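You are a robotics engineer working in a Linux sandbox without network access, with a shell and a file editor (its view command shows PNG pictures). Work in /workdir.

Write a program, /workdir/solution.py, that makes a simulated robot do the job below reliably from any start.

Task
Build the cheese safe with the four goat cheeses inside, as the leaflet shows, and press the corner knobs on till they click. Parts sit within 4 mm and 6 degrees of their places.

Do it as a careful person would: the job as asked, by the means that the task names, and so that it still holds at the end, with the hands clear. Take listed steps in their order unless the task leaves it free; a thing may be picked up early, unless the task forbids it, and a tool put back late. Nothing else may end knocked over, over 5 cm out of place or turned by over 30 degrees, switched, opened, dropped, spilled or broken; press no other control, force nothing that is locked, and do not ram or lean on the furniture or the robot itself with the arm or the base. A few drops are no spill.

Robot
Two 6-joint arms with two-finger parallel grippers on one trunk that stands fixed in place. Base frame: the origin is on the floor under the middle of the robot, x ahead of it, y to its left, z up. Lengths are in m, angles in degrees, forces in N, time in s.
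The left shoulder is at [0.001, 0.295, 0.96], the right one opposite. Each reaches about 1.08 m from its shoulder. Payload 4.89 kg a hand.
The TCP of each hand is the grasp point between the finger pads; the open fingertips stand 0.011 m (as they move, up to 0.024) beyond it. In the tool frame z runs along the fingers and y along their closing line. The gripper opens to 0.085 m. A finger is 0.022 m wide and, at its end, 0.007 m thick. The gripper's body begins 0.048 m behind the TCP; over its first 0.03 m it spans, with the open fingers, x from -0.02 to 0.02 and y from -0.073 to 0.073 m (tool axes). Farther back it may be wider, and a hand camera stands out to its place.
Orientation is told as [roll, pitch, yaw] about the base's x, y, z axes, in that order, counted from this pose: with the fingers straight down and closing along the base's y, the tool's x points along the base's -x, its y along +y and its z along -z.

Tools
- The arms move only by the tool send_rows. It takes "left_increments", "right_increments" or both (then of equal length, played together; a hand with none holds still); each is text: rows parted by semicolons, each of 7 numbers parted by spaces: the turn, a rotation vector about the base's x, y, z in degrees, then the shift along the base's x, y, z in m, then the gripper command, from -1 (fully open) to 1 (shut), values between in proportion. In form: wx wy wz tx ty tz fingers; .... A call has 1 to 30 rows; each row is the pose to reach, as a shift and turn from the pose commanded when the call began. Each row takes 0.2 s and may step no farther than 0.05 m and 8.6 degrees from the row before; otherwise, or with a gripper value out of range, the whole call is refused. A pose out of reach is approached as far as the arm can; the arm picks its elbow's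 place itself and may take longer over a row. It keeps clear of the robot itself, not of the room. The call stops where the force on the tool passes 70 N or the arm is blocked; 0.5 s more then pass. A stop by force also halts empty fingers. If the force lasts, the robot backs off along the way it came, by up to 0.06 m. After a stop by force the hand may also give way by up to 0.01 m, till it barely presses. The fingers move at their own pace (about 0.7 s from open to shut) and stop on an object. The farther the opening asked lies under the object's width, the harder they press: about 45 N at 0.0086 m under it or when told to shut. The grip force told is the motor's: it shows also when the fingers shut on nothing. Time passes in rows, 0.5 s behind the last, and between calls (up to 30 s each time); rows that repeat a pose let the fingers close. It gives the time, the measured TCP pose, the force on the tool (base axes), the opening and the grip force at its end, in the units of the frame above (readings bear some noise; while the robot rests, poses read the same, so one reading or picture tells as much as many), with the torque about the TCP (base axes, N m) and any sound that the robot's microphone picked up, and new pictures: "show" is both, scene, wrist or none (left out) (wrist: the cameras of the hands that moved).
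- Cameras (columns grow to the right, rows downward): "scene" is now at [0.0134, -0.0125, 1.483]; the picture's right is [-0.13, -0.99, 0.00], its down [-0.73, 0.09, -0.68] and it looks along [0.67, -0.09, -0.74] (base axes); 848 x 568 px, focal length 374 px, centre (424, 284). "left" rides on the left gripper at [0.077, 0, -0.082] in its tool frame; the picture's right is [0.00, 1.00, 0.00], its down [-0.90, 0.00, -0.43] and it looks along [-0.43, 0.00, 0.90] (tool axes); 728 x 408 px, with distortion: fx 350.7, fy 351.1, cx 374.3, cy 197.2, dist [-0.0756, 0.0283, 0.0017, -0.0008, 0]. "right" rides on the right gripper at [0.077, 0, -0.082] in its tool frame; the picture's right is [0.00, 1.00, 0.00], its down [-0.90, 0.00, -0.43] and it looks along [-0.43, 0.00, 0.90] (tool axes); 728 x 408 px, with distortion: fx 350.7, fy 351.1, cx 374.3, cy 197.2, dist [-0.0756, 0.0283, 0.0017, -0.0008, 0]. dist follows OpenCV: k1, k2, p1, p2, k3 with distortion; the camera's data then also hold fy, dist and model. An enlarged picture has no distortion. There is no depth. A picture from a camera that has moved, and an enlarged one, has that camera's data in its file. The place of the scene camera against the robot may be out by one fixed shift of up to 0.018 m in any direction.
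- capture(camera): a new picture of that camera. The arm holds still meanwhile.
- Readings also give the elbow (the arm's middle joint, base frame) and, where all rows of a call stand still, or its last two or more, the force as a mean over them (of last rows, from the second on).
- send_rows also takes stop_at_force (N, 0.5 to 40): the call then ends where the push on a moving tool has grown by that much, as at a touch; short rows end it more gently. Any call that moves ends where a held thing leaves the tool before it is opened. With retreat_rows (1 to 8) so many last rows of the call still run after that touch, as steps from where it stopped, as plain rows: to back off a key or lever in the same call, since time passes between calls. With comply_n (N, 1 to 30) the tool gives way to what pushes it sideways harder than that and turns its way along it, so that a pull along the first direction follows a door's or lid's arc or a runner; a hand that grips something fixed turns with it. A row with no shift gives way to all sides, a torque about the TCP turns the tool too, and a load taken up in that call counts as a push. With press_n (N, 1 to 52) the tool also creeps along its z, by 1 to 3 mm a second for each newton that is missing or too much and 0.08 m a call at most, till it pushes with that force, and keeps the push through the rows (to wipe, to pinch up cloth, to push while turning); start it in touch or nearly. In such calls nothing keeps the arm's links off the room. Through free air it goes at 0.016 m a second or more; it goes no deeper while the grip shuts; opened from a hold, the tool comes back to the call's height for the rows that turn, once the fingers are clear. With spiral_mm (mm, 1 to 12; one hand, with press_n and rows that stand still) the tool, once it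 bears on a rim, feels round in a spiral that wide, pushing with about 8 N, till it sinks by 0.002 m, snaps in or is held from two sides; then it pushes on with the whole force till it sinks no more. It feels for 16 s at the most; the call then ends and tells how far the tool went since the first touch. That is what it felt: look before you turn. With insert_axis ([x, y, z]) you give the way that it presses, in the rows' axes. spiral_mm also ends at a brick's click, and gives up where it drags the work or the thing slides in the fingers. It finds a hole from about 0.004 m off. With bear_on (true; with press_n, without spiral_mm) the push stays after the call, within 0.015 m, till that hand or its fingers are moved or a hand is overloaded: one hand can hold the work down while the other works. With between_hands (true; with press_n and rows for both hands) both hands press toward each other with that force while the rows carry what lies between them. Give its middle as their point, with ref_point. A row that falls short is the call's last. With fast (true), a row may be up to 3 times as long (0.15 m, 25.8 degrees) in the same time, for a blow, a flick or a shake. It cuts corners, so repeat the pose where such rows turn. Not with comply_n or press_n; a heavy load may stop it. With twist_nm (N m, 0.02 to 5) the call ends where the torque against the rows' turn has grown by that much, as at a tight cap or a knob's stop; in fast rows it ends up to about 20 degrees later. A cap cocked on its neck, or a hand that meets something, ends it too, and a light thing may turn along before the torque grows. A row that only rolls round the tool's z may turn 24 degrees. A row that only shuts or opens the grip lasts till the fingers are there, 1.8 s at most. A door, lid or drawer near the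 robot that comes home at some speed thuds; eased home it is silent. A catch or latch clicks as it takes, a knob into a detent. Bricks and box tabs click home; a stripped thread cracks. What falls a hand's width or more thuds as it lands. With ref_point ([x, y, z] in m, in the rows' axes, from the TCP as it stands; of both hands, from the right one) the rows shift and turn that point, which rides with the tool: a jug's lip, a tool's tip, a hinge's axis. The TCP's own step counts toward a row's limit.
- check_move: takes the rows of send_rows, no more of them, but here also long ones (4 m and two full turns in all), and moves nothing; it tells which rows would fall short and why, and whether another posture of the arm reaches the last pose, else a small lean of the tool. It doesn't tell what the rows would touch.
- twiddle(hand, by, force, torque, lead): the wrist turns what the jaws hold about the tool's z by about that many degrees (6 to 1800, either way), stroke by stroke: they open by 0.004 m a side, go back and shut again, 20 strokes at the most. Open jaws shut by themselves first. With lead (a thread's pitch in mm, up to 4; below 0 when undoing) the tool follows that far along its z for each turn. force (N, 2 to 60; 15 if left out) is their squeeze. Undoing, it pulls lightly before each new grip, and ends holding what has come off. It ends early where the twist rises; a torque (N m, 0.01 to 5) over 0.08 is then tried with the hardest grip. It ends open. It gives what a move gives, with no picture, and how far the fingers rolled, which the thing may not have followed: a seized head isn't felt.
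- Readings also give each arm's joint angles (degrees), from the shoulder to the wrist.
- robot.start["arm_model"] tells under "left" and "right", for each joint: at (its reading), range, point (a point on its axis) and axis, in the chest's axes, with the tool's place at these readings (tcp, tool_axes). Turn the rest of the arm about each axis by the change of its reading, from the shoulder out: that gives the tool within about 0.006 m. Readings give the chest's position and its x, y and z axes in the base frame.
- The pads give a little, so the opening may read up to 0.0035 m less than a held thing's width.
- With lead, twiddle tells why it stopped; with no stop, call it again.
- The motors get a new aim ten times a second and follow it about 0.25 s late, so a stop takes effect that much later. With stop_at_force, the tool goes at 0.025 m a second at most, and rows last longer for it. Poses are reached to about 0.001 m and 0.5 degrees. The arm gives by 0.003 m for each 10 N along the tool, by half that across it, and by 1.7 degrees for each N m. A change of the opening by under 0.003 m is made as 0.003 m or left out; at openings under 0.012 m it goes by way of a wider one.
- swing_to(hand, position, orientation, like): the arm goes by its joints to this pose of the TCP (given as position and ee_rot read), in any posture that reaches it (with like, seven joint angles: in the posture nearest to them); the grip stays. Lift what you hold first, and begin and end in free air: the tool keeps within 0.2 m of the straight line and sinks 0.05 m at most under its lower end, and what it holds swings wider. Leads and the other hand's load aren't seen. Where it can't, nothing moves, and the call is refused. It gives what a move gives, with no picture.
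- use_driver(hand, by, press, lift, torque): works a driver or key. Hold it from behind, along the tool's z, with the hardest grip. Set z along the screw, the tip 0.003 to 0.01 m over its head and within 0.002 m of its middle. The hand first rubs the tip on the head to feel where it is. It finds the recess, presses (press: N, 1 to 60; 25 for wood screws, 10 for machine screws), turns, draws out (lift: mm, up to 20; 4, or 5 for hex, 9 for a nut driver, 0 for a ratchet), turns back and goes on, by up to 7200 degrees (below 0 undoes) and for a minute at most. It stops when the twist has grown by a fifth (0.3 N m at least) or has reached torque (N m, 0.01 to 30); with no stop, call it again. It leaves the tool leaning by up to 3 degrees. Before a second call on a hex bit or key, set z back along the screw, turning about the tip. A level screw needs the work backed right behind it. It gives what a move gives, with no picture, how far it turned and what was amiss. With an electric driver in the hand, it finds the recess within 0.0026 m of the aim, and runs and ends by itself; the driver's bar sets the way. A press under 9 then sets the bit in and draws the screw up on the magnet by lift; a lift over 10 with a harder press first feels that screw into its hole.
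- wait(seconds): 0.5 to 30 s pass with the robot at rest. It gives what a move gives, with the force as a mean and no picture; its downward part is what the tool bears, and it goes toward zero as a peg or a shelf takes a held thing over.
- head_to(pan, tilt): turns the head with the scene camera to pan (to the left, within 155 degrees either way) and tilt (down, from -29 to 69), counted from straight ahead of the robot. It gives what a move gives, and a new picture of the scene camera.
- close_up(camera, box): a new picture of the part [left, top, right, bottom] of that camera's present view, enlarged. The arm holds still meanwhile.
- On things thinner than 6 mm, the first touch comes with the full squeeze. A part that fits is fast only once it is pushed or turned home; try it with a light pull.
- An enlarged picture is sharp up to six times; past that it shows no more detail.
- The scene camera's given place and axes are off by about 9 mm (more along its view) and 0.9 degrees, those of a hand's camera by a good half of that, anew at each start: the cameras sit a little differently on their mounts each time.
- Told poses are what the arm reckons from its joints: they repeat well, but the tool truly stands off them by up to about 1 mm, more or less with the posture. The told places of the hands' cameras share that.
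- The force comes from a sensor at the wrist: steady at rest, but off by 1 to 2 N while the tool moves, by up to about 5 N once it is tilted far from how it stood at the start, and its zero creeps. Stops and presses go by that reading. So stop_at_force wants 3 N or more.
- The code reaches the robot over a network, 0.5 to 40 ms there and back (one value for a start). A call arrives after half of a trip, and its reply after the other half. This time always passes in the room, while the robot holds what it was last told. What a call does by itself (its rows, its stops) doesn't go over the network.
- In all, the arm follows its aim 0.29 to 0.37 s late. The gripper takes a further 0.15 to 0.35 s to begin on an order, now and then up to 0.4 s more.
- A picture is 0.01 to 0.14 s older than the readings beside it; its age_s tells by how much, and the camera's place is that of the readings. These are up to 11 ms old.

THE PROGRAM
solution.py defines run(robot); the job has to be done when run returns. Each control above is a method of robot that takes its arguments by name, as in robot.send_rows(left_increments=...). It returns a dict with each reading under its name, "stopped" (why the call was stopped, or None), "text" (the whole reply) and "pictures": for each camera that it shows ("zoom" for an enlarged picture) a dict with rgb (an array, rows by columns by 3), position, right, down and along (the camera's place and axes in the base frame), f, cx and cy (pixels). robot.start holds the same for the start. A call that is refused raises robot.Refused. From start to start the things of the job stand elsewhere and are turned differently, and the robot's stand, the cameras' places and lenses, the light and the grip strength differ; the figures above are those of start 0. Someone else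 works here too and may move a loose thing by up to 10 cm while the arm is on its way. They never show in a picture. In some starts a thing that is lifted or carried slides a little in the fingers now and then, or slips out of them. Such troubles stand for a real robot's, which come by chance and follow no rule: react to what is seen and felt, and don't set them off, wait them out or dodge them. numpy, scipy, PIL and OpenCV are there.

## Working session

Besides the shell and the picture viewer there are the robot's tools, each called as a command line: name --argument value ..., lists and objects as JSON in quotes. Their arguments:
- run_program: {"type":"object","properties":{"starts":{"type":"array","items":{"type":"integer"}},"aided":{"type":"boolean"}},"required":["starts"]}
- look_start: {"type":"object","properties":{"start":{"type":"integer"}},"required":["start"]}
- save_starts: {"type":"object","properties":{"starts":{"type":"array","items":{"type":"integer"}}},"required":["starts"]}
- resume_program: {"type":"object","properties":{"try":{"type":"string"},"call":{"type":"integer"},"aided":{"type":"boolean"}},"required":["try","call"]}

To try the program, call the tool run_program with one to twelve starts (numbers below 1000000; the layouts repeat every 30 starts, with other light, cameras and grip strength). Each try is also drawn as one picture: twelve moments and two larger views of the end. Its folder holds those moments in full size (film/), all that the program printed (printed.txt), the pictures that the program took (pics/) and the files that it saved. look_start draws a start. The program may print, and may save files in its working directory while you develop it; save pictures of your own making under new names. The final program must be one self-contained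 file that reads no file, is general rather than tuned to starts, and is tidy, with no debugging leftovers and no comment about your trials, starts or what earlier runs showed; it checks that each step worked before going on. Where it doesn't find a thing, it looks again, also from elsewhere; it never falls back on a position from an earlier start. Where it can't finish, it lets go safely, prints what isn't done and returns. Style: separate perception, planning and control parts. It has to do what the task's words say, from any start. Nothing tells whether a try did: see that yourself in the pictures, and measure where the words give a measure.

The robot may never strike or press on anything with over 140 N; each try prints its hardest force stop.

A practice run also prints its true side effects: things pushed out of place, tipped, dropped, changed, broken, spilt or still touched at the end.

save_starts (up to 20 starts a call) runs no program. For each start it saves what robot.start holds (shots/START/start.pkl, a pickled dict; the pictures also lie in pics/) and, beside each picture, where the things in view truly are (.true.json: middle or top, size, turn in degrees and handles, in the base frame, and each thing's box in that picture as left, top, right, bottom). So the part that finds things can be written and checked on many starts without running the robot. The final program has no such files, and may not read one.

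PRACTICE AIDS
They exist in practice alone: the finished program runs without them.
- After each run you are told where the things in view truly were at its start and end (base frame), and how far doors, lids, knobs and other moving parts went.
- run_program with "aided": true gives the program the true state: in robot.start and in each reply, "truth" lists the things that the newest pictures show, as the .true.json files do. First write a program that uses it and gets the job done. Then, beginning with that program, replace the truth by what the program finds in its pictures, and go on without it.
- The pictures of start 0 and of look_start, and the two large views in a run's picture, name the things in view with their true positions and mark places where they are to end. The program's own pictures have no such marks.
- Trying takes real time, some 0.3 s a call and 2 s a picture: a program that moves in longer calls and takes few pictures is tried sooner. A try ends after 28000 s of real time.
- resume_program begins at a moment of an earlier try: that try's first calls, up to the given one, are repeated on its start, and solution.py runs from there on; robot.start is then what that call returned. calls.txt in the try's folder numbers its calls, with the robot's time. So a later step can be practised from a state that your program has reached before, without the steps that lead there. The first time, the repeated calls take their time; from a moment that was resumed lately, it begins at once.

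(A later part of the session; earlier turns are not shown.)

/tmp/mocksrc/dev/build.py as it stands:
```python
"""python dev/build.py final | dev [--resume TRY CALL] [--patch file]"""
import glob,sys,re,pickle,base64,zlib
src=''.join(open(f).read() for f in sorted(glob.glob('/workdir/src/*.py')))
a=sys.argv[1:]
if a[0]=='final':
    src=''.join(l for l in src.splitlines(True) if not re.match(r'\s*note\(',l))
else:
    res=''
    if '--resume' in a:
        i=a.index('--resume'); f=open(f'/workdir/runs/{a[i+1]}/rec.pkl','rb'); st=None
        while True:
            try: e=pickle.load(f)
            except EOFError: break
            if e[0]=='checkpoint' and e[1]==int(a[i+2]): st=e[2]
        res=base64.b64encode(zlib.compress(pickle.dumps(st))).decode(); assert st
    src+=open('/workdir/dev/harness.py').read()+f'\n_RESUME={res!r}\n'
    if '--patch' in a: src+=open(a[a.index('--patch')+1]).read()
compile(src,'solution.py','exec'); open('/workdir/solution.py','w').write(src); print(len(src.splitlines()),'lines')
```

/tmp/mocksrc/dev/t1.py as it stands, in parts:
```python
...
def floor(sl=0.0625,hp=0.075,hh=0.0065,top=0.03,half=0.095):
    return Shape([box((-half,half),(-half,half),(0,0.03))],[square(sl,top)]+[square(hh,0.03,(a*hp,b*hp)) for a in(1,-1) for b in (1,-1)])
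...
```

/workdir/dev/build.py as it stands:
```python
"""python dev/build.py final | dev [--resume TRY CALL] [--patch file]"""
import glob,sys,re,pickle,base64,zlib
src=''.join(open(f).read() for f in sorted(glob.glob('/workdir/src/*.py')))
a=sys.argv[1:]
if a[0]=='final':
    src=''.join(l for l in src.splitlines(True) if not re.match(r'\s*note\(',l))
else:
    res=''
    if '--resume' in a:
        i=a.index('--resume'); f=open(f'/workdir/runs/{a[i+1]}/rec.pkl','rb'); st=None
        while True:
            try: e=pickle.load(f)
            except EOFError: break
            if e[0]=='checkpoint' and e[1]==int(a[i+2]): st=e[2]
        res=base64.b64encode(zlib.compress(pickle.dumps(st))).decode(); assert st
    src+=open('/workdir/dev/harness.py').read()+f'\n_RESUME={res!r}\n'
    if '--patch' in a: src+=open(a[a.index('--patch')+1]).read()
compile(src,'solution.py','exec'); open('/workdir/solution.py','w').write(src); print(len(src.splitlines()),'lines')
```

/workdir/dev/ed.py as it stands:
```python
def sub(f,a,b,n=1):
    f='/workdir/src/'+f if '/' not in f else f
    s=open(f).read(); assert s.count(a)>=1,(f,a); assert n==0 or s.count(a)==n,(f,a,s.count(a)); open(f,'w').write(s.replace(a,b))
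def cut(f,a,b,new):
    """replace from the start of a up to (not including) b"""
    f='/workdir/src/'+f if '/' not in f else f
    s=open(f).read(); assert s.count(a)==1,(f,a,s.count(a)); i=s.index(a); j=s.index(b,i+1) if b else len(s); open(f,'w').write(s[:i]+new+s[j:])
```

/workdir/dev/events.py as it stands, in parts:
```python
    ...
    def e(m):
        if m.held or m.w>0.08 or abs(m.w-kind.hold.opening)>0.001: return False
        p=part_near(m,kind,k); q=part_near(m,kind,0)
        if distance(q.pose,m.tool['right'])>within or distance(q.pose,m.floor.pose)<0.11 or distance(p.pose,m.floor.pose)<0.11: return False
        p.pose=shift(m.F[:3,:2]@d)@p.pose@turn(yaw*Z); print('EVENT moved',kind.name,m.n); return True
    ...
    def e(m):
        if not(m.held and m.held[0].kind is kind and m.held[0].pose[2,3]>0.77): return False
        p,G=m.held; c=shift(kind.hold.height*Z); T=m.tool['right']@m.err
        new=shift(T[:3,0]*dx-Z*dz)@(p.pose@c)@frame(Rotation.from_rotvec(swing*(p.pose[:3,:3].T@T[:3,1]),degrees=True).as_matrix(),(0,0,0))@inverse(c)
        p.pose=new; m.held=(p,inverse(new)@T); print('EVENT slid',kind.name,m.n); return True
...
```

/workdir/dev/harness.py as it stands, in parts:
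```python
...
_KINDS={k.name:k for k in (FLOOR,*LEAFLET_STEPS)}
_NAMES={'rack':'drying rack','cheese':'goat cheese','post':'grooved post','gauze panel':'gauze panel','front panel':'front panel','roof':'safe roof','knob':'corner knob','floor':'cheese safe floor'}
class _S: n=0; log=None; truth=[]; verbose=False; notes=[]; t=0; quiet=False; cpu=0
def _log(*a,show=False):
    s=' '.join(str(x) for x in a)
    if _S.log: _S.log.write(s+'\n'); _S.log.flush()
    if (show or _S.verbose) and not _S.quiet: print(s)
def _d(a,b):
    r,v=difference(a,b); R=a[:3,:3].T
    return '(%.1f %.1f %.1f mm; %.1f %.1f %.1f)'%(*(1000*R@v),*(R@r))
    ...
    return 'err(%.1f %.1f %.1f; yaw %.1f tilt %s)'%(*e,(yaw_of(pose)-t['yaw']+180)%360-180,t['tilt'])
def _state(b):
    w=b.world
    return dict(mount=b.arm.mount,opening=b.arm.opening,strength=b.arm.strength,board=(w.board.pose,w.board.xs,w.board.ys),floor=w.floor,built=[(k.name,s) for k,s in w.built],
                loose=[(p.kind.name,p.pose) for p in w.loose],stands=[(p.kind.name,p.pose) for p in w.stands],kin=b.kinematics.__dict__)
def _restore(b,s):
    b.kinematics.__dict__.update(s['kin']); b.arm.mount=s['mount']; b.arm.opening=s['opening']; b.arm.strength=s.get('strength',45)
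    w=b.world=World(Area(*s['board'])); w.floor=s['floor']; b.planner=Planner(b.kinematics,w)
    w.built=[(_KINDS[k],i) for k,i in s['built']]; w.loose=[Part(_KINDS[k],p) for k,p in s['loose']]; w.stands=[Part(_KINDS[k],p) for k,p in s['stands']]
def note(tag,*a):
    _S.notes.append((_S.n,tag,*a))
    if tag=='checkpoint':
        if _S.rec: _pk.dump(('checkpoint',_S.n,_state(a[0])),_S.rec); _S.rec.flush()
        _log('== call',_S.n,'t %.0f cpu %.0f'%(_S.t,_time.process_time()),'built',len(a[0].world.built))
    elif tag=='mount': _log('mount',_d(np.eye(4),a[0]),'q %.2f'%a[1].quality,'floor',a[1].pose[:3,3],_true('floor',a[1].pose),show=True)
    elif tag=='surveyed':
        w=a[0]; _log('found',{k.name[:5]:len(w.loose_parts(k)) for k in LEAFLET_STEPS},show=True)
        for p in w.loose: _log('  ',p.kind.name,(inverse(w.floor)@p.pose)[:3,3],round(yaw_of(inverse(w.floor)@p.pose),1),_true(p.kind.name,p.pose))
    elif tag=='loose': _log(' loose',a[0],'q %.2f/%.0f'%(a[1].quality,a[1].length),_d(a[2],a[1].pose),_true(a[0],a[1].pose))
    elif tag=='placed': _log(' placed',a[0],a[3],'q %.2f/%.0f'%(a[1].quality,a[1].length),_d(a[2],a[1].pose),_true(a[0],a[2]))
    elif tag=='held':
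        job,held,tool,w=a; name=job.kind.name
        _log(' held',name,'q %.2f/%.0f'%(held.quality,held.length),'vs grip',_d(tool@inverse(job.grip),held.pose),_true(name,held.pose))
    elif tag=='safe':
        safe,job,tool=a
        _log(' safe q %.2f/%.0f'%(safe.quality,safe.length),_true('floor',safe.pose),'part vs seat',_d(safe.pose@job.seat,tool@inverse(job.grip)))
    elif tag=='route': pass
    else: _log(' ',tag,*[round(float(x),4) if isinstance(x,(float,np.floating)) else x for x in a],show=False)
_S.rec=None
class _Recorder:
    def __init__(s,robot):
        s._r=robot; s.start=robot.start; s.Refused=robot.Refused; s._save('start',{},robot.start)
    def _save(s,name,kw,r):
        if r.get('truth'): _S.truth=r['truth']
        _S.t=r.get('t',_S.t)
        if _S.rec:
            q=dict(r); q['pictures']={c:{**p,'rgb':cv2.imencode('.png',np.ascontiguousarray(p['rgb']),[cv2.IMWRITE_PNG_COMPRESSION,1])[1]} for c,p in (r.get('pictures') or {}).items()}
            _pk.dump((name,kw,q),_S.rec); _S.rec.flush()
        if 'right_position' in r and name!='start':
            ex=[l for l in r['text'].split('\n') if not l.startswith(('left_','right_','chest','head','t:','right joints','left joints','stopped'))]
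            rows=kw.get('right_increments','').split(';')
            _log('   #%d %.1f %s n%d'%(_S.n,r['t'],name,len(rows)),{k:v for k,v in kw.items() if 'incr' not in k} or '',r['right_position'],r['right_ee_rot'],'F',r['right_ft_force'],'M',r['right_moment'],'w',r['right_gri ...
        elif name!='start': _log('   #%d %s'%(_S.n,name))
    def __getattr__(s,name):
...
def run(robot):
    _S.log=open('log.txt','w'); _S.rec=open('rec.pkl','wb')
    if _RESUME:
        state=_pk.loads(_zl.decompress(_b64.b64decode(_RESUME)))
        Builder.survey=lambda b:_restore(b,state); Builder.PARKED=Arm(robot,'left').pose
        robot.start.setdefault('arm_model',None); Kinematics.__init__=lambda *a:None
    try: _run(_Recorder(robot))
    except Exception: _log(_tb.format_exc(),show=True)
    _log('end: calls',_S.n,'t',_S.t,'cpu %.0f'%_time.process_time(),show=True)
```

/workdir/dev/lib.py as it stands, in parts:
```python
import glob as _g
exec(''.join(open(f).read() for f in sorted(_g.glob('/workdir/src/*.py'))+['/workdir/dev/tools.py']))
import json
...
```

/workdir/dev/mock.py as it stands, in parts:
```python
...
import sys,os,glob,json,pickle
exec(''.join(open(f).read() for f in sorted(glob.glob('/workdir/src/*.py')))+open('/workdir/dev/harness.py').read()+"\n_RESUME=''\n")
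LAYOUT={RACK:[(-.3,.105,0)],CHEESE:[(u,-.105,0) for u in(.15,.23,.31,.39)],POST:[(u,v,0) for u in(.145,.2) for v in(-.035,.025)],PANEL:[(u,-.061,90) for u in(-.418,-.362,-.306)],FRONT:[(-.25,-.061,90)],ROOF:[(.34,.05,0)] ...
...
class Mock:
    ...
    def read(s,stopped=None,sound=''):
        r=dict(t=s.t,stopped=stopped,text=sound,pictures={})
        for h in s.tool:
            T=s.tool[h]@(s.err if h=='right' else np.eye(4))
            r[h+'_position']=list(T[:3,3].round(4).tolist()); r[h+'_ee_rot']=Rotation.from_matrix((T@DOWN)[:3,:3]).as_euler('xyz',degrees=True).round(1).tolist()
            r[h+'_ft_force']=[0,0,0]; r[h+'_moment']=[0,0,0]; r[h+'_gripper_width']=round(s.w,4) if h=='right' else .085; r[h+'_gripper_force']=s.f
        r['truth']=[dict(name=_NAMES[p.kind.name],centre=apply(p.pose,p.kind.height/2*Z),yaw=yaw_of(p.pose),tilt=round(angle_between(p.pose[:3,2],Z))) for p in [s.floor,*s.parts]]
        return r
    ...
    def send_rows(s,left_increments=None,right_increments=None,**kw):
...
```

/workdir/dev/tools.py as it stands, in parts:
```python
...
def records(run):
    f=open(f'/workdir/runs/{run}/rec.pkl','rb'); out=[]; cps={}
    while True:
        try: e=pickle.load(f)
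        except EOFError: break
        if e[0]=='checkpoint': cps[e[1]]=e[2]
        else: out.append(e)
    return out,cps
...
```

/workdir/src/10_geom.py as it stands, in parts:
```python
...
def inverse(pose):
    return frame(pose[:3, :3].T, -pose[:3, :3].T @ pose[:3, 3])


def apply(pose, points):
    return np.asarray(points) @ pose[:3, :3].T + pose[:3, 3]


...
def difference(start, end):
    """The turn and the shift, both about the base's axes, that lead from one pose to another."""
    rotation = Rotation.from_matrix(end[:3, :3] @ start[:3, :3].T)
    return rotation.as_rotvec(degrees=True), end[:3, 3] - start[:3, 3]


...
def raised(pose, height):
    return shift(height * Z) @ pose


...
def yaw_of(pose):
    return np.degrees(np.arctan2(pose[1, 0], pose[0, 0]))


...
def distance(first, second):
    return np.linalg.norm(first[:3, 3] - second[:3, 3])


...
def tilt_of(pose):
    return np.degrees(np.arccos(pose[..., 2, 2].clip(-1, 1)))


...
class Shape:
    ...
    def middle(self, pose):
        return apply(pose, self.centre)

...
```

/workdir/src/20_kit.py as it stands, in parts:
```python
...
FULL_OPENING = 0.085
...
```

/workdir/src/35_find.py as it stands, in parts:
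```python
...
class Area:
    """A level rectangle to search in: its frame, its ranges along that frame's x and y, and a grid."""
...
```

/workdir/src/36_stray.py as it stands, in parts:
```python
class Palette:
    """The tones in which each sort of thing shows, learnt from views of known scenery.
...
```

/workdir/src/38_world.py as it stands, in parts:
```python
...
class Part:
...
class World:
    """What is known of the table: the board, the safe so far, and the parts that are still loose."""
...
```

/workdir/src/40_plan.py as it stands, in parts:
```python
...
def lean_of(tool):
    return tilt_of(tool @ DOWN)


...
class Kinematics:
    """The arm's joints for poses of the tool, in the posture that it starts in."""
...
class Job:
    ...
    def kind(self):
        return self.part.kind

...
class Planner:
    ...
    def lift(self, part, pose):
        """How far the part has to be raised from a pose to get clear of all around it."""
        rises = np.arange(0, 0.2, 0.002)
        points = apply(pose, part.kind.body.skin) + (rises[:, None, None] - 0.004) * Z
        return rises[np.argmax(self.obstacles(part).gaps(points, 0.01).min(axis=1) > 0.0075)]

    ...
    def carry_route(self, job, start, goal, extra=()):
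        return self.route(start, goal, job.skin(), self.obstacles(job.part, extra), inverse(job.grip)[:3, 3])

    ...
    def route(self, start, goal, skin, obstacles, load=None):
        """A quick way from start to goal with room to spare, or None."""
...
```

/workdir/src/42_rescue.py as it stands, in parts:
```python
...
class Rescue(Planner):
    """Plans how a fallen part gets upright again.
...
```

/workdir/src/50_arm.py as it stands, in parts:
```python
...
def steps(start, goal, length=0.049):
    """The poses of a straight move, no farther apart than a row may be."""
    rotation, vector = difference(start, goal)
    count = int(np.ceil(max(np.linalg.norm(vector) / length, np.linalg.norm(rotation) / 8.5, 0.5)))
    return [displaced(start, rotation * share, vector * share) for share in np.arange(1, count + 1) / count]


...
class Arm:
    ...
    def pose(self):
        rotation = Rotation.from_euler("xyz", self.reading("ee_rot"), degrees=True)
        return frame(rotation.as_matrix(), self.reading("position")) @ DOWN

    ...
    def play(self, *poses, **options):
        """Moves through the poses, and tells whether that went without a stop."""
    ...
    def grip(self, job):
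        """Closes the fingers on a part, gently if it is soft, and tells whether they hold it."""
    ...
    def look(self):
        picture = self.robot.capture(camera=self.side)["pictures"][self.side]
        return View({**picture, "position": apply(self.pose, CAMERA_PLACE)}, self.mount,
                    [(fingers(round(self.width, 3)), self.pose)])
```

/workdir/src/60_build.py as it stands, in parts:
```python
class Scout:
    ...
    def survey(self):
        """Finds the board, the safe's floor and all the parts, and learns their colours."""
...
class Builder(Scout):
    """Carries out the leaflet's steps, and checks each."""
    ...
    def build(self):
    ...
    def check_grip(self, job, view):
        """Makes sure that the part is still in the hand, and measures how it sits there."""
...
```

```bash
        """Fits a part that stands, also round about in case it was moved, and tells whether it is there."""
        fit = measure_surely(part.kind, part.pose, [view], self.bodies(part))
        if fit.quality < max(0.8, part.kind.clear):
            fit = max([fit, *self.find_near(part, [view])], key=lambda fit: fit.quality)
        note("loose", part.kind.name, fit, part.pose)
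        turned_round = part.kind is FRONT and turn_between(part.pose, fit.pose) > 60
        if not fit.convincing or fit.quality < part.kind.clear or turned_round:
            return False
        part.pose = fit.pose
        return True

''')
# move small helpers to geometry
cut('40_plan.py','def raised(pose','def backed_off','')
sub('10_geom.py','def yaw_of(pose):','''def raised(pose, height):
    return shift(height * Z) @ pose


def at_height(pose, other):
    return raised(pose, other[2, 3] - pose[2, 3])


def yaw_of(pose):''')
sub('40_plan.py',"    seat: np.ndarray = None  # the part in the floor's frame\n","    seat: np.ndarray = field(default_factory=lambda: np.eye(4))  # how the part is to end, in the floor's frame\n")
sub('40_plan.py','''        self.world = world

    def obstacles''','''        self.world = world
        self.misses = []  # the tool's poses in which the fingers failed to take a part

    def obstacles''')
sub('40_plan.py','''    def add_crowding(''','''    def distrust(self, tools):
        """How much each pose is like one in which a grasp has failed."""
        return sum(150 * (np.abs((tools - miss)[..., :3, :] * (1, 1, 1, 30)).max(axis=(-2, -1)) < 0.3)
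                   for miss in self.misses)

    def add_crowding(''')
sub('40_plan.py',"        costs = self.strain(stages)\n","        costs = self.strain(stages) + self.distrust(tools)\n")
sub('42_rescue.py',"self.strain([closings, looks, raised(closings, 0.08)], 61)\n","self.strain([closings, looks, raised(closings, 0.08)], 61)\n        costs += self.distrust(closings)\n")
sub('42_rescue.py',"job.seat if job.slot is None and job.seat is not None else np.eye(4)","frame(job.seat[:3, :3], (0, 0, 0))")
sub('42_rescue.py','def wide_opening(kind):','TAKING_WAY = 0.07  # the straight way on which the other hand comes and goes\n\n\ndef wide_opening(kind):')
sub('42_rescue.py','backed_off(takers[i, j], 0.07)','backed_off(takers[i, j], TAKING_WAY)')
sub('42_rescue.py','backed_off(tools, 0.07)','backed_off(tools, TAKING_WAY)')
sub('42_rescue.py','''    def showing(self, job, here):
        """The poses, nearest first, in which the other hand holds its part about upright at the meeting place."""''','''    def showing(self, job, here, first_arm):
        """The other hand's route to where it holds its part about upright at the meeting place, or None."""''')
sub('42_rescue.py','''        return tools[np.argsort(costs)[:np.sum(costs < self.IMPOSSIBLE)]]
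''','''        best = tools[np.argsort(costs)[:min(np.sum(costs < self.IMPOSSIBLE), 10)]]
        return next(filter(None, (self.helper.carry_route(job, here, tool, first_arm) for tool in best)), None)
''')
# arm
sub('50_arm.py','''    def holds(self, kind, force=1.0):
        return abs(self.width - kind.hold.width) < 0.003 and self.reading("gripper_force") > force
''','''    def holds(self, job, force=1.0):
        """Whether the fingers press on the job's part; they may lie askew on one that has fallen."""
        slack = 0.008 if job.slot is None else 0.003
        return -0.003 < self.width - job.kind.hold.width < slack and self.reading("gripper_force") > force
''')
sub('50_arm.py','''    def grip(self, kind):''','''    def open_and_leave(self, opening, goal):
        self.opening = opening
        self.move(self.aim, *steps(self.aim, goal, 0.025))

    def grip(self, job):''')
sub('50_arm.py','hold = kind.hold\n','hold = job.kind.hold\n')
sub('50_arm.py','self.holds(kind, force=2.5)','self.holds(job, force=2.5)')
sub('50_arm.py','''    def set_opening(''','''    def sink(self):
        """Goes straight down until something bears the hand or what it holds."""
        self.push_down(raised(self.aim, -0.4), 3)

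    def set_opening(''')
E
python /tmp/e.py; cat src/30_view.py src/35_find.py
```

```text
# ======================================================================================
# Perception
# ======================================================================================

class View:
    """A picture, its camera, and the hand that stood in front of the camera."""

    DIRECTIONS = 8
    UNSEEN = -10000  # the pixel of a point that isn't in front of the camera

    def __init__(self, picture, mount=np.eye(4), hand=()):
        self.rgb = np.asarray(picture["rgb"], np.float32)
        axes = np.column_stack([picture["right"], picture["down"], picture["along"]])
        self.told = frame(Rotation.from_matrix(axes).as_matrix(), picture["position"])
        self.mount = mount
        self.hand = list(hand)
        self.focal = np.array([picture["f"], picture.get("fy", picture["f"])])
        self.middle = np.array([picture["cx"], picture["cy"]]) - 0.5
        self.distortion = picture.get("dist")
        self.size = np.array(self.rgb.shape[1::-1])

    @property
    def pose(self):
        return self.told @ self.mount

    def pixels(self, local):
        """The pixels of points in the camera's frame."""
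        depth = np.maximum(local[..., 2], 1e-3)
        x, y = (local[..., 0] / depth).clip(-2, 2), (local[..., 1] / depth).clip(-2, 2)
        if self.distortion is not None:
            k1, k2, p1, p2, k3 = self.distortion
            r2 = x * x + y * y
            scale = 1 + r2 * (k1 + r2 * (k2 + r2 * k3))
            x, y = (x * scale + 2 * p1 * x * y + p2 * (r2 + 2 * x * x),
                    y * scale + p1 * (r2 + 2 * y * y) + 2 * p2 * x * y)
        pixels = np.stack([x, y], axis=-1) * self.focal + self.middle
        return np.where(local[..., 2:] > 0.01, pixels, self.UNSEEN)

    def project(self, points):
        return self.pixels(apply(inverse(self.pose), points))

    def contains(self, pixels, border=3):
        return ((pixels >= border) & (pixels <= self.size - 1 - border)).all(axis=-1)

    def hidden(self, points, bodies):
        """Whether the hand or one of the bodies, (shape, pose) pairs, hides each point."""
        hidden = np.zeros(len(points), bool)
        eye = self.pose[:3, 3]
        sights = unit(points - eye)
        for shape, pose in [*self.hand, *bodies]:
            toward = shape.middle(pose) - eye
            if (toward @ toward - (sights @ toward) ** 2).min(initial=1) < (shape.radius + 0.001) ** 2:
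                back = inverse(pose)
                hidden |= shape.hides(apply(back, points), apply(back, eye), -0.001)
        return hidden

    def channels(self):
        """Brightness and two colour differences, each scaled so that its grain has a slope of about 1."""
        red, green, blue = np.moveaxis(self.rgb, -1, 0)
        channels = np.dstack([(red + green + blue) / 3, red - green, green - blue])
        slopes = np.gradient(cv2.GaussianBlur(channels, (0, 0), 0.5, sigmaY=1.2), axis=1)[::3, ::3]
        grain = np.percentile(np.abs(slopes), 35, axis=(0, 1)) / 0.454
        return channels / np.maximum(grain, 0.3).astype(np.float32)

    def edge_maps(self):
        """For each direction, how clearly an edge that faces this way passes near each pixel."""
        down, across = np.gradient(cv2.GaussianBlur(self.channels, (0, 0), 0.8), axis=(0, 1))
        slopes = ((across + 1j * down) ** 2).sum(axis=2)
        doubled = np.exp(-2j * np.pi * np.arange(self.DIRECTIONS) / self.DIRECTIONS).astype(np.complex64)
        clear = clarity(np.sqrt(np.abs(slopes)))
        return np.array([cv2.blur(clear * (unit_slopes.real.clip(0) ** 2), (3, 3))
                         for unit_slopes in doubled[:, None, None] * (slopes / (np.abs(slopes) + 1e-6))])

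    def uncovered(self):
        """1 where the picture shows the room, 0 where it shows the hand."""
        mask = np.ones(self.rgb.shape[:2], np.float32)
        for shape, pose in self.hand:
            for solid in shape.solids:
                pixels = self.project(apply(pose, solid.corners)).round().astype(np.int32)
                if pixels.min() > self.UNSEEN:
                    cv2.fillConvexPoly(mask, cv2.convexHull(pixels), 0)
        return cv2.erode(mask, np.ones((7, 7)))

    def tones(self):
        """Lightness, yellowness and greenness. Their differences don't depend on exposure or colour cast."""
        red, green, blue = np.moveaxis(np.log(cv2.GaussianBlur(self.rgb, (0, 0), 0.8) + 12), -1, 0)
        return np.dstack([(red + green + blue) / 3, (red + green) / 2 - blue, green - red])

    def render(self, scenery):
        """For each pixel, which thing of the scenery it shows (-1 for none), and how far ahead that is."""
        grid = np.dstack(np.meshgrid(*(np.arange(0, length, 2) for length in self.size)))
        slopes = cv2.undistortPoints(((grid - self.middle) / self.focal).reshape(-1, 1, 2), np.eye(3),
                                     np.array(self.distortion, float))
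        rays = np.dstack([slopes.reshape(grid.shape), np.ones(grid.shape[:2])]).astype(np.float32)
        sights = unit(rays)
        things, depths = np.full(grid.shape[:2], -1), np.full(grid.shape[:2], np.inf)
        for index, (shape, pose) in enumerate(scenery):
            local = inverse(self.pose) @ pose
            for solid in shape.solids:
                toward = apply(local, solid.centre)
                near = toward @ toward - (sights @ toward) ** 2 < solid.radius ** 2
                normals = solid.planes[:, :3] @ local[:3, :3].T
                rates = rays[near] @ normals.T + 1e-9
                crossings = (normals @ local[:3, 3] - solid.planes[:, 3]) / rates
                enter = np.where(rates < 0, crossings, 0).max(axis=1, initial=0)
                leave = np.where(rates > 0, crossings, np.inf).min(axis=1, initial=np.inf)
                hit = (enter > 0) & (enter < np.minimum(leave, depths[near]))
                near[near] = hit
                things[near], depths[near] = index, enter[hit]
        return tuple(image.repeat(2, axis=0).repeat(2, axis=1)[:self.size[1], :self.size[0]]
                     for image in (things, depths))

    def sample(self, image, points):
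        return cv2.remap(image, self.project(points).astype(np.float32), None, cv2.INTER_LINEAR)

    def tones_at(self, points, bodies):
        """The tones of those points that the picture shows."""
        shown = self.contains(self.project(points)) & ~self.hidden(points, bodies)
        return self.sample(self.tones, points[None])[0, shown]


def clarity(slope):
    """From 0 for a slope that may be grain to 1 for a sharp edge."""
    return (slope > 5) * slope / (slope + 12)


class EdgeSamples:
    """Points on a shape's visible outline, and the picture's edges on a line across each."""

    STEP = 0.5

    def __init__(self, view, shape, pose, others, reach=None, count=400):
        self.view, self.pose = view, pose
        eye = apply(inverse(pose), view.pose[:3, 3])
        starts, ends = shape.outline(eye)
        from_px, to_px = view.project(apply(pose, starts)), view.project(apply(pose, ends))
        lengths = np.linalg.norm(to_px - from_px, axis=1) * view.contains(from_px) * view.contains(to_px)
        totals = np.cumsum(lengths)
        self.spacing = max(3.0, totals[-1] / count)
        marks = np.arange(1.0, totals[-1], self.spacing)
        index = np.searchsorted(totals, marks)
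        share = ((totals[index] - marks) / lengths[index])[:, None]
        self.points = ends[index] + share * (starts[index] - ends[index])
        if not len(marks):
            return
        shown = ~shape.hides(self.points, eye, 1e-4) & ~view.hidden(apply(pose, self.points), others)
        self.points = self.points[shown]
        along = unit(to_px - from_px)[index[shown]]
        self.normals = along[:, ::-1] * (1, -1)
        self.origins = view.project(apply(pose, self.points))
        if reach and shown.any():
            self.pixel = np.linalg.norm(self.points - eye, axis=1).mean() / view.focal[0]
            self._scan(along, min(60.0, reach / self.pixel + 2.0))

    def support(self, shifts):
        """How much of the outline lies near edges of the picture after each of these shifts."""
        pixels = self.view.project(apply(self.pose, self.points + shifts[:, None])).round().astype(int)
        columns, rows = np.moveaxis(pixels.clip(0, self.view.size - 1), -1, 0)
        angles = np.arctan2(self.normals[:, 1], self.normals[:, 0])
        directions = np.round(angles / np.pi * View.DIRECTIONS).astype(int) % View.DIRECTIONS
        return self.spacing * self.view.edge_maps[directions, rows, columns].sum(axis=1)

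    def _scan(self, along, span):
        """Finds the colour steps on each line: their offsets in pixels and their strengths."""
        steps = np.arange(-int(span / self.STEP) - 6, int(span / self.STEP) + 7) * self.STEP
        lines = self.origins[:, None] + steps[:, None] * self.normals[:, None]
        profile = np.mean([
            cv2.remap(self.view.channels, (lines + side * along[:, None]).astype(np.float32), None,
                      cv2.INTER_CUBIC, borderMode=cv2.BORDER_REPLICATE)
            for side in (-1.5, 0.0, 1.5)], axis=0)
        slope = ndimage.gaussian_filter1d(profile, 1.5, axis=1, order=1) / self.STEP
        slope = np.linalg.norm(slope, axis=2)[:, 5:-5]
        before, here, after = slope[:, :-2], slope[:, 1:-1], slope[:, 2:]
        peak = (here > before) & (here >= after)
        bend = np.minimum(before - 2 * here + after, -1e-6)
        self.offsets = steps[6:-6] + self.STEP * (0.5 * (before - after) / bend).clip(-1, 1)
        self.strengths = peak * clarity(here)

    def predicted(self, pose, camera=None):
        """Where the points fall on their lines for another pose of the shape or the camera."""
        camera = self.view.pose if camera is None else camera
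        pixels = self.view.pixels(apply(inverse(camera) @ pose, self.points))
        return np.einsum("ij,ij->i", pixels - self.origins, self.normals)

    def match(self, predicted, width):
        """The miss to the likeliest edge of each point, and how far that edge is trusted."""
        misses = self.offsets - predicted[:, None]
        likely = self.strengths * np.exp(-0.5 * (misses / width) ** 2)
        best = np.arange(len(misses)), likely.argmax(axis=1)
        return misses[best], likely[best]


def adjust(sample, place, spread, reaches):
    """Finds the parameters that bring outlines onto the pictures' edges.

    sample(parameters, reach) gives EdgeSamples, place(parameters, samples) their predicted offsets,
    and spread is each parameter's standard deviation about zero. Returns the parameters, and for
    each view the pixels of outline that lie on an edge and those that show at all.
    """
    spread = np.asarray(spread, float)
    free = np.flatnonzero(spread)
    values = np.zeros(len(spread))
    for reach in reaches:
        groups = [group for group in sample(values, reach) if len(group.points) > 4]
        if not groups:
            return values, np.zeros(0), np.zeros(0)
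        slopes = []
        for group in groups:
            base = place(values, group)
            slopes.append(np.column_stack([
                (place(values + 0.01 * spread * np.eye(len(spread))[k], group) - base) / 0.01
                for k in free]))
        for narrowing in (0.6, 0.6, 0.45, 0.45, 0.3, 0.3, 0.2, 0.2):
            normal, pull = np.eye(len(free)), -values[free] / spread[free]
            for group, slope in zip(groups, slopes):
                width = max(1.0, narrowing * reach / group.pixel)
                misses, trust = group.match(place(values, group), width)
                weights = trust / (4 * width ** 2)
                normal += slope.T @ (slope * weights[:, None])
                pull += slope.T @ (misses * weights)
            values[free] += np.linalg.solve(normal, pull) * spread[free]
    matched = []
    for group in groups:
        width = max(1.0, 0.0004 / group.pixel)
        misses, trust = group.match(place(values, group), width)
        matched.append(group.spacing * np.sum((np.abs(misses) < width) & (trust > 0.12)))
    return values, np.array(matched), np.array([group.spacing * len(group.points) for group in groups])


@dataclass(eq=False)
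class Fit:
    pose: np.ndarray
    matched: np.ndarray  # for each view, the pixels of outline that lie on edges
    shown: np.ndarray    # and all that it shows

    @property
    def length(self):
        return self.shown.sum()

    @property
    def quality(self):
        return self.matched.sum() / max(self.length, 1)

    @property
    def convincing(self):
        return self.quality > 0.6 and self.length > 40

    @property
    def evidence(self):
        return self.length * (self.quality - 0.55)

    def witnesses(self, length):
        """How many views show at least that much of the outline, and bear it out."""
        return np.sum((self.shown > length) & (self.matched > 0.55 * self.shown))


def best_of(fits):
    return max(fits, key=lambda fit: fit.evidence)


def snap(shape, guesses, views, others, span=0.016, pitch=0.002):
    """The level shift of one of the guessed poses that puts most of the outline near edges."""
    offsets = np.arange(-span, span + pitch / 2, pitch)
    shifts = np.array(list(itertools.product(offsets, offsets, (0.0,))))
    scores = np.zeros((len(guesses), len(shifts)))
    for guess, score in zip(guesses, scores):
        groups = [EdgeSamples(view, shape, guess, others, count=120) for view in views]
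        groups = [group for group in groups if len(group.points)]
        score += sum(group.support(shifts) for group in groups)
        score /= 20 + sum(group.spacing * len(group.points) for group in groups)
    guess, index = np.unravel_index(scores.argmax(), scores.shape)
    return guesses[guess] @ shift(shifts[index])


def fit_shape(shape, guess, views, spread, others=(), axes=None, reaches=(0.005, 0.002, 0.001)):
    """Refines a pose. spread holds its three shifts and three turns about axes (or its own)."""
    axes = guess if axes is None else axes
    relative = inverse(axes) @ guess

    def posed(values):
        return axes @ shift(values[:3]) @ turn(values[3:]) @ relative

    values, *support = adjust(
        lambda values, reach: [EdgeSamples(view, shape, posed(values), others, reach) for view in views],
        lambda values, group: group.predicted(posed(values)), spread, reaches)
    return Fit(posed(values), *support)


def align(view, sights):
    """Takes out a view's own small turn, by known things: (shape, pose, the bodies around it)."""
    values = adjust(
        lambda values, reach: [EdgeSamples(view, *sight, reach, count=100) for sight in sights],
        lambda values, group: group.predicted(group.pose, view.pose @ turn(values)), (0.25, 0.25, 0.25),
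        (0.002,))[0]
    view.mount = view.mount @ turn(values)


def fit_mount(shape, guess, views, doubt):
    """Corrects the views' mount, whose place is off by about doubt, by a shape that stands still."""
    mount = views[0].mount

    def posed(values):
        return guess @ shift(values[:3]) @ turn(values[3:6])

    def mounted(values):
        return mount @ shift(values[6:9]) @ turn(values[9:])

    def sample(values, reach):
        for view in views:
            view.mount = mounted(values)
        return [EdgeSamples(view, shape, posed(values), (), reach) for view in views]

    values, *support = adjust(
        sample, lambda values, group: group.predicted(posed(values), group.view.told @ mounted(values)),
        (0.01, 0.01, 0.01, 0.2, 0.2, 2.0, doubt, doubt, doubt, 0.7, 0.7, 0.7), (0.02, 0.012, 0.005, 0.002, 0.001))
    for view in views:
        view.mount = mounted(values)
    return Fit(posed(values), *support)


def fit_pads(views):
    """Where the open pads seem to be, in the tool's frame, in views of the hand's camera."""
    views = [copy.copy(view) for view in views]
    for view in views:
        (_, tool), = view.hand
        view.told, view.hand = inverse(tool) @ view.told, []
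    pads = open_pads()
    starts = itertools.product((-0.0015, 0.0015), (-0.001, 0.001), np.arange(-0.013, 0.014, 0.002))
    rough = best_of(fit_shape(pads, shift(start), views[:1], (0.001, 0.001, 0.001, 0, 0, 0), reaches=(0.002, 0.001))
                    for start in starts)
    return fit_shape(pads, rough.pose, views, (0.001, 0.001, 0.001, 0, 0, 0), reaches=(0.001, 0.0005))


def calibrate(shape, guess, views):
    """Sets the true mount of the hand's camera in its views, and fits the shape that they show.

    The shape tells how the camera is turned; the pads tell better where it sits.
    """
    fit = fit_mount(shape, guess, views, 0.006)
    pads = fit_pads(views)
    note("pads", pads.pose[:3, 3], pads.quality)
    if pads.quality < 0.3:
        return fit
    for view in views:
        (_, tool), = view.hand
        view.mount = inverse(view.told) @ tool @ inverse(pads.pose) @ inverse(tool) @ view.pose
    return fit_mount(shape, fit.pose, views, 0.0002)
@dataclass
class Area:
    """A level rectangle to search in: its frame, its ranges along that frame's x and y, and a grid."""

    pose: np.ndarray
    xs: tuple
    ys: tuple
    pitch: float = 0.003

    def widened(self, along, across, **changes):
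        return replace(self, xs=np.add(self.xs, (-along, along)), ys=np.add(self.ys, (-across, across)), **changes)

    def grid(self, height=0.0, rim=0):
        """The grid's points in the base frame, with rim more of them on each side."""
        xs, ys = (low + self.pitch * np.arange(-rim, round((high - low) / self.pitch) + 1 + rim)
                  for low, high in (self.xs, self.ys))
        x, y = np.meshgrid(xs, ys)
        return apply(self.pose, np.dstack([x, y, np.full_like(x, height)]))


def rim_points(solid, count=20):
    """Points round the solid as seen from above, and the outward direction at each."""
    flat = np.unique(solid.corners[:, :2].round(6), axis=0)
    ring = flat[ConvexHull(flat).vertices]
    sides = np.roll(ring, -1, axis=0) - ring
    ends = np.cumsum(np.linalg.norm(sides, axis=1))
    marks = (np.arange(count) + 0.5) * ends[-1] / count
    index = np.searchsorted(ends, marks)
    along = unit(sides[index])
    return ring[index] + sides[index] - (ends[index] - marks)[:, None] * along, along[:, ::-1] * (1, -1)


def contrasts(kind, views, area, yaws):
    """For each turn and each place of the area's grid, how far it stands out the way this kind of part does."""
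    rim = int((1.5 * kind.half_width + 0.03) / area.pitch)
    rows, columns = area.grid().shape[:2]
    scores = np.zeros((len(yaws), rows, columns), np.float32)
    for solid, height, tone in kind.contrasts:
        points, outward = rim_points(solid)
        pairs = np.stack([points - 0.8 * area.pitch * outward, points + 2 * area.pitch * outward], axis=1)
        total, weight = np.zeros_like(scores), np.full_like(scores, 0.25 * len(points))
        grid = area.grid(height, rim)
        for view in views:
            seen = view.sample(view.uncovered, grid)
            layer = view.sample(view.tones, grid) @ np.float32(np.divide(tone, np.dot(tone, tone)))
            for index, yaw in enumerate(yaws):
                for pair in np.round(pairs @ turn(yaw * Z)[:2, :2].T / area.pitch).astype(int) + rim:
                    inside, outside = (np.s_[y:y + rows, x:x + columns] for x, y in pair)
                    valid = seen[inside] * seen[outside]
                    total[index] += valid * np.clip(layer[inside] - layer[outside], -0.5, 1)
                    weight[index] += valid
        scores += total / weight / len(kind.contrasts)
    return scores


def spot(kind, views, area, count):
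    """The places in the area that look most like this kind of part, as (contrast, rough pose)."""
    period = min(kind.lookalike or kind.symmetry, 180)
    yaws = np.arange(0, period, 6 if kind.half_width > 0.03 else 30) if period else (0,)
    scores, cells = contrasts(kind, views, area, yaws), area.grid()
    best, best_yaw = scores.max(axis=0), np.take(yaws, scores.argmax(axis=0))
    peaks = np.argwhere((best == ndimage.maximum_filter(best, 7)) & (best > 0.2))
    return [(best[peak], frame(area.pose[:3, :3], cells[peak]) @ turn(best_yaw[peak] * Z))
            for peak in sorted(map(tuple, peaks), key=lambda peak: -best[peak])[:count]]


def measure(kind, guess, views, others, doubt):
    """The fit of a part that stands level, about that far from the guess."""
    swing = min(8, np.degrees(doubt / kind.half_width)) if kind.symmetry else 0
    reaches = [reach for reach in (0.012, 0.006, 0.003, 0.0015, 0.001) if reach <= 2 * doubt]
    return fit_shape(kind.shape, guess, views, (doubt, doubt, 0.0005, 0, 0, swing), others, reaches=reaches)


def label_evidence(pose, views, others):
    """Above 0 if the views show the front panel's label where this pose has it, below 0 if they show none."""
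    label, rail = (apply(pose, [(side * x, -0.004, z) for side in (-1, 1) for x in xs for z in (0.1095, 0.1125)])
                   for xs in (np.linspace(0.002, 0.028, 7), np.linspace(0.037, 0.053, 5)))
    total = 0.0
    for view in views:
        frontal = unit(label.mean(axis=0) - view.pose[:3, 3]) @ pose[:3, 1]
        tones = [view.tones_at(points, others) for points in (label, rail)]
        if frontal > 0.25 and min(map(len, tones)) > 6:
            paler = np.median(tones[0][:, 2]) - np.median(tones[1][:, 2])
            total += frontal * (np.clip(paler / -REDDER[2], 0, 1) - 0.5)
    return total


def measure_surely(kind, guess, views, others):
    """Measures a part, and tries the shifts and turns after which it looks much the same."""
    fit = measure(kind, guess, views, others, 0.002)
    fit = best_of([fit, *(measure(kind, fit.pose @ shift(echo), views, others, 0.002) for echo in kind.echoes)])
    turns = np.arange(kind.lookalike, kind.symmetry, kind.lookalike) if kind.lookalike else ()
    fits = [fit, *(measure(kind, fit.pose @ turn(angle * Z), views, others, 0.001) for angle in turns)]
    note("facings", kind.name, [round(fit.evidence) for fit in fits], kind is FRONT and [round(label_evidence(fit.pose, views, others), 2) for fit in fits])
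    return max(fits, key=lambda fit: label_evidence(fit.pose, views, others)) if kind is FRONT else best_of(fits)


def taken(point, bodies):
    return any(shape.gap(apply(inverse(pose), point)) < 0.009 for shape, pose in bodies)


def overlaps(kind, pose, bodies, depth=0.0025):
    points = apply(pose, kind.body.skin)
    return any(shape.gap(apply(inverse(other), points)).min() < -depth for shape, other in bodies
               if np.linalg.norm(kind.body.middle(pose) - shape.middle(other)) < kind.body.radius + shape.radius)


def find(kind, count, views, area, others, witnesses):
    """The fits of up to count parts of a kind in the area, each borne out by that many views."""
    if count < 1:
        return []
    others, found = list(others), []
    turns = np.arange(-2, 3) * (3 if kind.half_width > 0.03 else 15) if kind.symmetry else (0,)
    guesses = (guess for _, guess in spot(kind, views, area, 300) if not taken(kind.body.middle(guess), others))
    guesses, tried = itertools.islice(guesses, 8 + 4 * count), []

    def likely(fit):
        return (fit.length > 3000 * kind.shape.radius and fit.quality > 0.4 and not overlaps(kind, fit.pose, others)
                and contrasts(kind, views, Area(fit.pose, (0, 0), (0, 0)), (0,)).item() > 0.1)

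    while len(found) < count:
        tried = [measure(kind, fit.pose, views, others, 0.002) for fit in tried if likely(fit)]
        for guess in guesses:
            snapped = snap(kind.shape, [guess @ turn(angle * Z) for angle in turns], views, others)
            tried.append(measure(kind, snapped, views, others, 0.002))
            if tried[-1].quality > 0.7 and likely(tried[-1]):
                break
        best = max(filter(likely, tried), key=lambda fit: fit.quality, default=None)
        tried = [fit for fit in tried if fit is not best]
        best = best and measure_surely(kind, best.pose, views, others)
        if best is None or not best.convincing:
            break
        note("found", kind.name, len(tried), best.quality, best.length, best.witnesses(2000 * kind.shape.radius))
        if best.witnesses(2000 * kind.shape.radius) >= witnesses:
            found.append(best)
            others.append((kind.body, best.pose))
    return found


def find_floor(view):
    """The pose of the safe's floor in a picture of the whole table, or None."""
    fits = []
    for height in np.arange(0.55, 0.96, 0.05):
        area = Area(shift(height * Z), (0.3, 1.2), (-0.8, 0.8), 0.007)
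        for contrast, guess in spot(FLOOR, [view], area, 2):
            fit = fit_shape(FLOOR.shape, guess, [view], (0.03, 0.03, 0.03, 0, 0, 5), reaches=(0.012, 0.006, 0.003))
            if contrast > 0.45 and fit.quality > 0.7:
                fits.append((contrast + fit.quality, fit.pose))
    return max(fits, key=lambda pair: pair[0])[1] if fits else None


def grey_span(views, pose, reach, sides):
    """Where along the pose's y the grey board ends on each side, and the lesser step in tone there."""
    grid = Area(pose, sides, (-reach, reach), 0.004).grid()
    masks = [view.sample(view.uncovered, grid) for view in views]
    layers = [view.sample(view.tones[..., 1], grid) for view in views]
    seen = sum(masks) > 0.5
    yellow = sum(layer * mask for layer, mask in zip(layers, masks)) / (sum(masks) + 1e-6)
    profile = np.array([np.percentile(row[shown], 15) if shown.sum() > 10 else np.nan
                        for row, shown in zip(yellow, seen)])
    rise = ndimage.uniform_filter1d(np.nan_to_num(profile[4:] - profile[:-4]), 3)
    across = apply(inverse(pose), grid[2:-2, 0])[:, 1]
    low, high = np.argmax(-rise * (across < -0.06)), np.argmax(rise * (across > 0.06))
    return (across[low], across[high]), min(-rise[low], rise[high])


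def find_board(views, middle):
    """The grey board, whose edges run along the axes of a pose on it.

    Its x runs along its length, and its front, at -y, is the long side toward the robot.
    """
    poses = [middle @ turn(angle * Z) for angle in (0, 90, 180, 270)]
    spans = [(*grey_span(views, pose, 0.32, (-0.3, 0.3)), pose) for pose in poses if pose[:2, 1] @ pose[:2, 3] > 0]
    (front, back), _, pose = max(spans, key=lambda span: span[1])
    ends = grey_span(views, pose @ turn(-90 * Z), 0.65, (-back, -front))[0]
    note("board", [round(float(span[1]), 2) for span in spans], front, back, ends)
    return Area(pose, ends, (front, back))
```

```bash
cd /workdir; cat > /tmp/e.py <<'E'
exec(open('/workdir/dev/ed.py').read())
f='/workdir/dev/harness.py'
cut(f,'def _state(b):','def note(','''def _state(b):
    w=b.world
    return dict(mount=b.arm.mount,opening=b.arm.opening,strength=b.arm.strength,board=(w.board.pose,w.board.xs,w.board.ys),floor=w.floor,built=[(k.name,s) for k,s in w.built],
                loose=[(p.kind.name,p.pose) for p in w.loose if not p.views],stands=[(p.kind.name,p.pose) for p in w.stands],kin=b.planner.kinematics.__dict__,kin2=b.planner.helper.kinematics.__dict__,
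                last=w.last_seen,dropped=b.dropped,proud=w.proud)
def _pack(p): return {getattr(k,'name',k):np.uint8(np.round(np.log(c/1e-7+1)*16)) for k,c in p.chances.items()}
def _restore(b,s):
    b.arm.mount=s['mount']; b.arm.opening=s['opening']; b.arm.strength=s.get('strength',45)
    w=b.world=World(Area(*s['board'])); w.floor=s['floor']; ks=[Kinematics.__new__(Kinematics) for _ in range(2)]
    ks[0].__dict__.update(s['kin']); ks[1].__dict__.update(s['kin2']); b.planner=Rescue(*ks,w)
    w.built=[(_KINDS[k],i) for k,i in s['built']]; w.loose=[Part(_KINDS[k],p) for k,p in s['loose']]; w.stands=[Part(_KINDS[k],p) for k,p in s['stands']]
    w.last_seen=s['last']; b.dropped=s['dropped']; w.proud=s['proud']
    if 'palette' in s: w.palette=Palette.__new__(Palette); w.palette.chances={_KINDS.get(k,k):np.float32((np.exp(c/16)-1)*1e-7) for k,c in s['palette'].items()}
def _where(kind,pose,w):
    m=kind.shape.middle(pose); T=[t for t in _S.truth if t['name']==_NAMES[kind.name]]; s='uvh %s tilt %.0f yaw %.0f'%(apply(inverse(w.floor),m).round(4),tilt_of(pose),yaw_of(inverse(w.floor)@pose))
    if T:
        t=min(T,key=lambda t:np.linalg.norm(m-t['centre'])); s+=' err %s true tilt %s'%((1000*(m-t['centre'])).round(1),t['tilt'])
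    return s
''')
sub(f,"    elif tag=='route': pass\n","""    elif tag=='route': pass
    elif tag=='suspects':
        for fit in a[0]: _log(' suspect',a[1].name,'q %.2f/%.0f'%(fit.quality,fit.length),_where(a[1],fit.pose,a[2]))
    elif tag=='fallen':
        part,rough,fit,w=a; _log(' fallen',part.kind.name,'rough %.2f q %.2f'%(rough.quality,fit.quality),fit.shown.round(),'moved',_d(part.pose,fit.pose),_where(part.kind,fit.pose,w))
    elif tag=='catch': _log(' catch',a[0].kind.name,'cost %.0f lean %.0f skew %.0f'%(a[1],lean_of(a[2]),a[0].skew),'grip',a[0].grip[:3,3],'tilt %.0f'%lean_of(a[0].grip))
    elif tag=='missed': _log(' MISSED',a[0].kind.name,a[1][:3,3],show=True)
    elif tag=='mishap': _log(' MISHAP',a[0])
""")
sub(f,"        w=a[0]; _log('found'","        w=a[0]\n        if _S.rec: _pk.dump(('palette',-1,_pack(w.palette)),_S.rec)\n        _log('found'")
cut(f,"            rows=kw.get('right_increments'","        elif name!='start'","""            h='left' if 'left_increments' in kw else 'right'; rows=kw.get(h+'_increments','').split(';')
            _log('   #%d %.1f %s %s%d'%(_S.n,r['t'],name,'L' if h=='left' else 'n',len(rows)),{k:v for k,v in kw.items() if 'incr' not in k} or '',r[h+'_position'],r[h+'_ee_rot'],'F',r[h+'_ft_force'],'M',r[h+'_moment'],'w',r[h+'_gripper_width'],r[h+'_gripper_force'],(r['stopped'] or '')[:90],ex or '')
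""")
cut(f,"        Builder.survey=lambda","    try: _run","""        def survey(b):
            _restore(b,state)
            if 'palette' in state: _pk.dump(('palette',-1,state['palette']),_S.rec)
        Builder.survey=survey
""")
f='/workdir/dev/build.py'
sub(f,"st=None\n","st=pal=None\n")
sub(f,"st=e[2]\n","st=e[2]\n            if e[0]=='palette': pal=e[2]\n        st['palette']=pal\n")
sub('/workdir/dev/tools.py',"        if e[0]=='checkpoint': cps[e[1]]=e[2]","        if e[0] in('checkpoint','palette'): cps[e[1]]=e[2]")
E
python /tmp/e.py
cat > dev/drops.py <<'E'

# ---- practice only: open the fingers in the middle of some carries ----
_carry=Builder.carry
def _dropping(self,job,goal):
    key=(job.kind.name[:4],sum(k is job.kind for k,_ in self.world.built))
    if _S.plan is None: _S.plan=_PLAN(np.random.default_rng(int(abs(self.world.floor[0,3]*1e6))%1000+_SEED)); _log('drop plan',_S.plan,show=True)
    if key not in _S.plan or job.slot is None: return _carry(self,job,goal)
    d=_S.plan.pop(key); arm=self.arm
    lifted=raised(arm.aim,self.planner.lift(job.part,arm.aim@inverse(job.grip))); route=self.planner.carry_route(job,lifted,goal)
    rows=[arm.aim,*steps(arm.aim,lifted,0.008),lifted,*route.rows]
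    cum=np.cumsum([distance(a,b) for a,b in zip(rows,rows[1:])]); k=min(int(np.searchsorted(cum,d)),len(cum)-2); rows=rows[1:k+3]
    while len(rows)>30: arm.play(*rows[:10]); rows=rows[10:]; k-=10
    g=lambda i:1-2*(arm.opening if i<k-1 else job.kind.hold.width+.012)/FULL_OPENING
    arm.readings=self.robot.send_rows(right_increments=';'.join(' '.join('%.5f'%v for v in np.r_[(*difference(arm.aim,r),g(i))]) for i,r in enumerate(rows)))
    arm.aim=arm.pose; arm.play(arm.aim)
    _log('DROPPED',key,'at %.2f'%d,apply(inverse(self.world.floor),(arm.pose@inverse(job.grip))[:3,3]),show=True)
    self.check_grip(job,arm.look()); _carry(self,job,goal)
Builder.carry=_dropping; _S.plan=None; _SEED=0
def _PLAN(r): return {(k,int(r.integers(n))):round(r.uniform(.1,.25),2) for k,n in(('rack',1),('chee',4),('post',4),('gauz',3),('fron',1),('roof',1),('knob',4))}
E
export OMP_NUM_THREADS=1 OPENBLAS_NUM_THREADS=1; (time python dev/mock.py 3 > /tmp/m3.txt 2>&1 &) ; time python dev/mock.py 7; cat /tmp/m3.txt
```

```text
mount (-0.0 0.9 -1.0 mm; -0.3 -0.1 -0.3) q 0.99 floor [ 0.805  -0.268   0.7421] err(-0.0 0.0 0.1; yaw 90.0 tilt 0)
found {'rack': 1, 'chees': 4, 'post': 4, 'gauze': 3, 'front': 1, 'roof': 1, 'knob': 4}
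MOCK: hand touches post call 158
MOCK: hand touches roof call 158
MOCK: hand touches knob call 158
MOCK: hand touches post call 170
MOCK: hand touches gauze panel call 170
MOCK: hand touches roof call 170
MOCK: hand touches knob call 170
MOCK: hand touches post call 182
MOCK: hand touches front panel call 182
MOCK: hand touches roof call 182
MOCK: hand touches knob call 182
MOCK: hand touches post call 194
MOCK: hand touches gauze panel call 194
MOCK: hand touches roof call 194
MOCK: hand touches knob call 194
The cheese safe is built.
end: calls 198 t 260.5000000000001 cpu 103
MOCK RESULT all in place clicks 4
real	1m43.756s
user	1m40.550s
sys	0m2.231s
```

```bash
cd /workdir; sleep 15; tail -3 /tmp/m3.txt; python dev/build.py dev
```

```text
The cheese safe is built.
end: calls 198 t 265.5000000000001 cpu 107
MOCK RESULT all in place clicks 4
2754 lines
```

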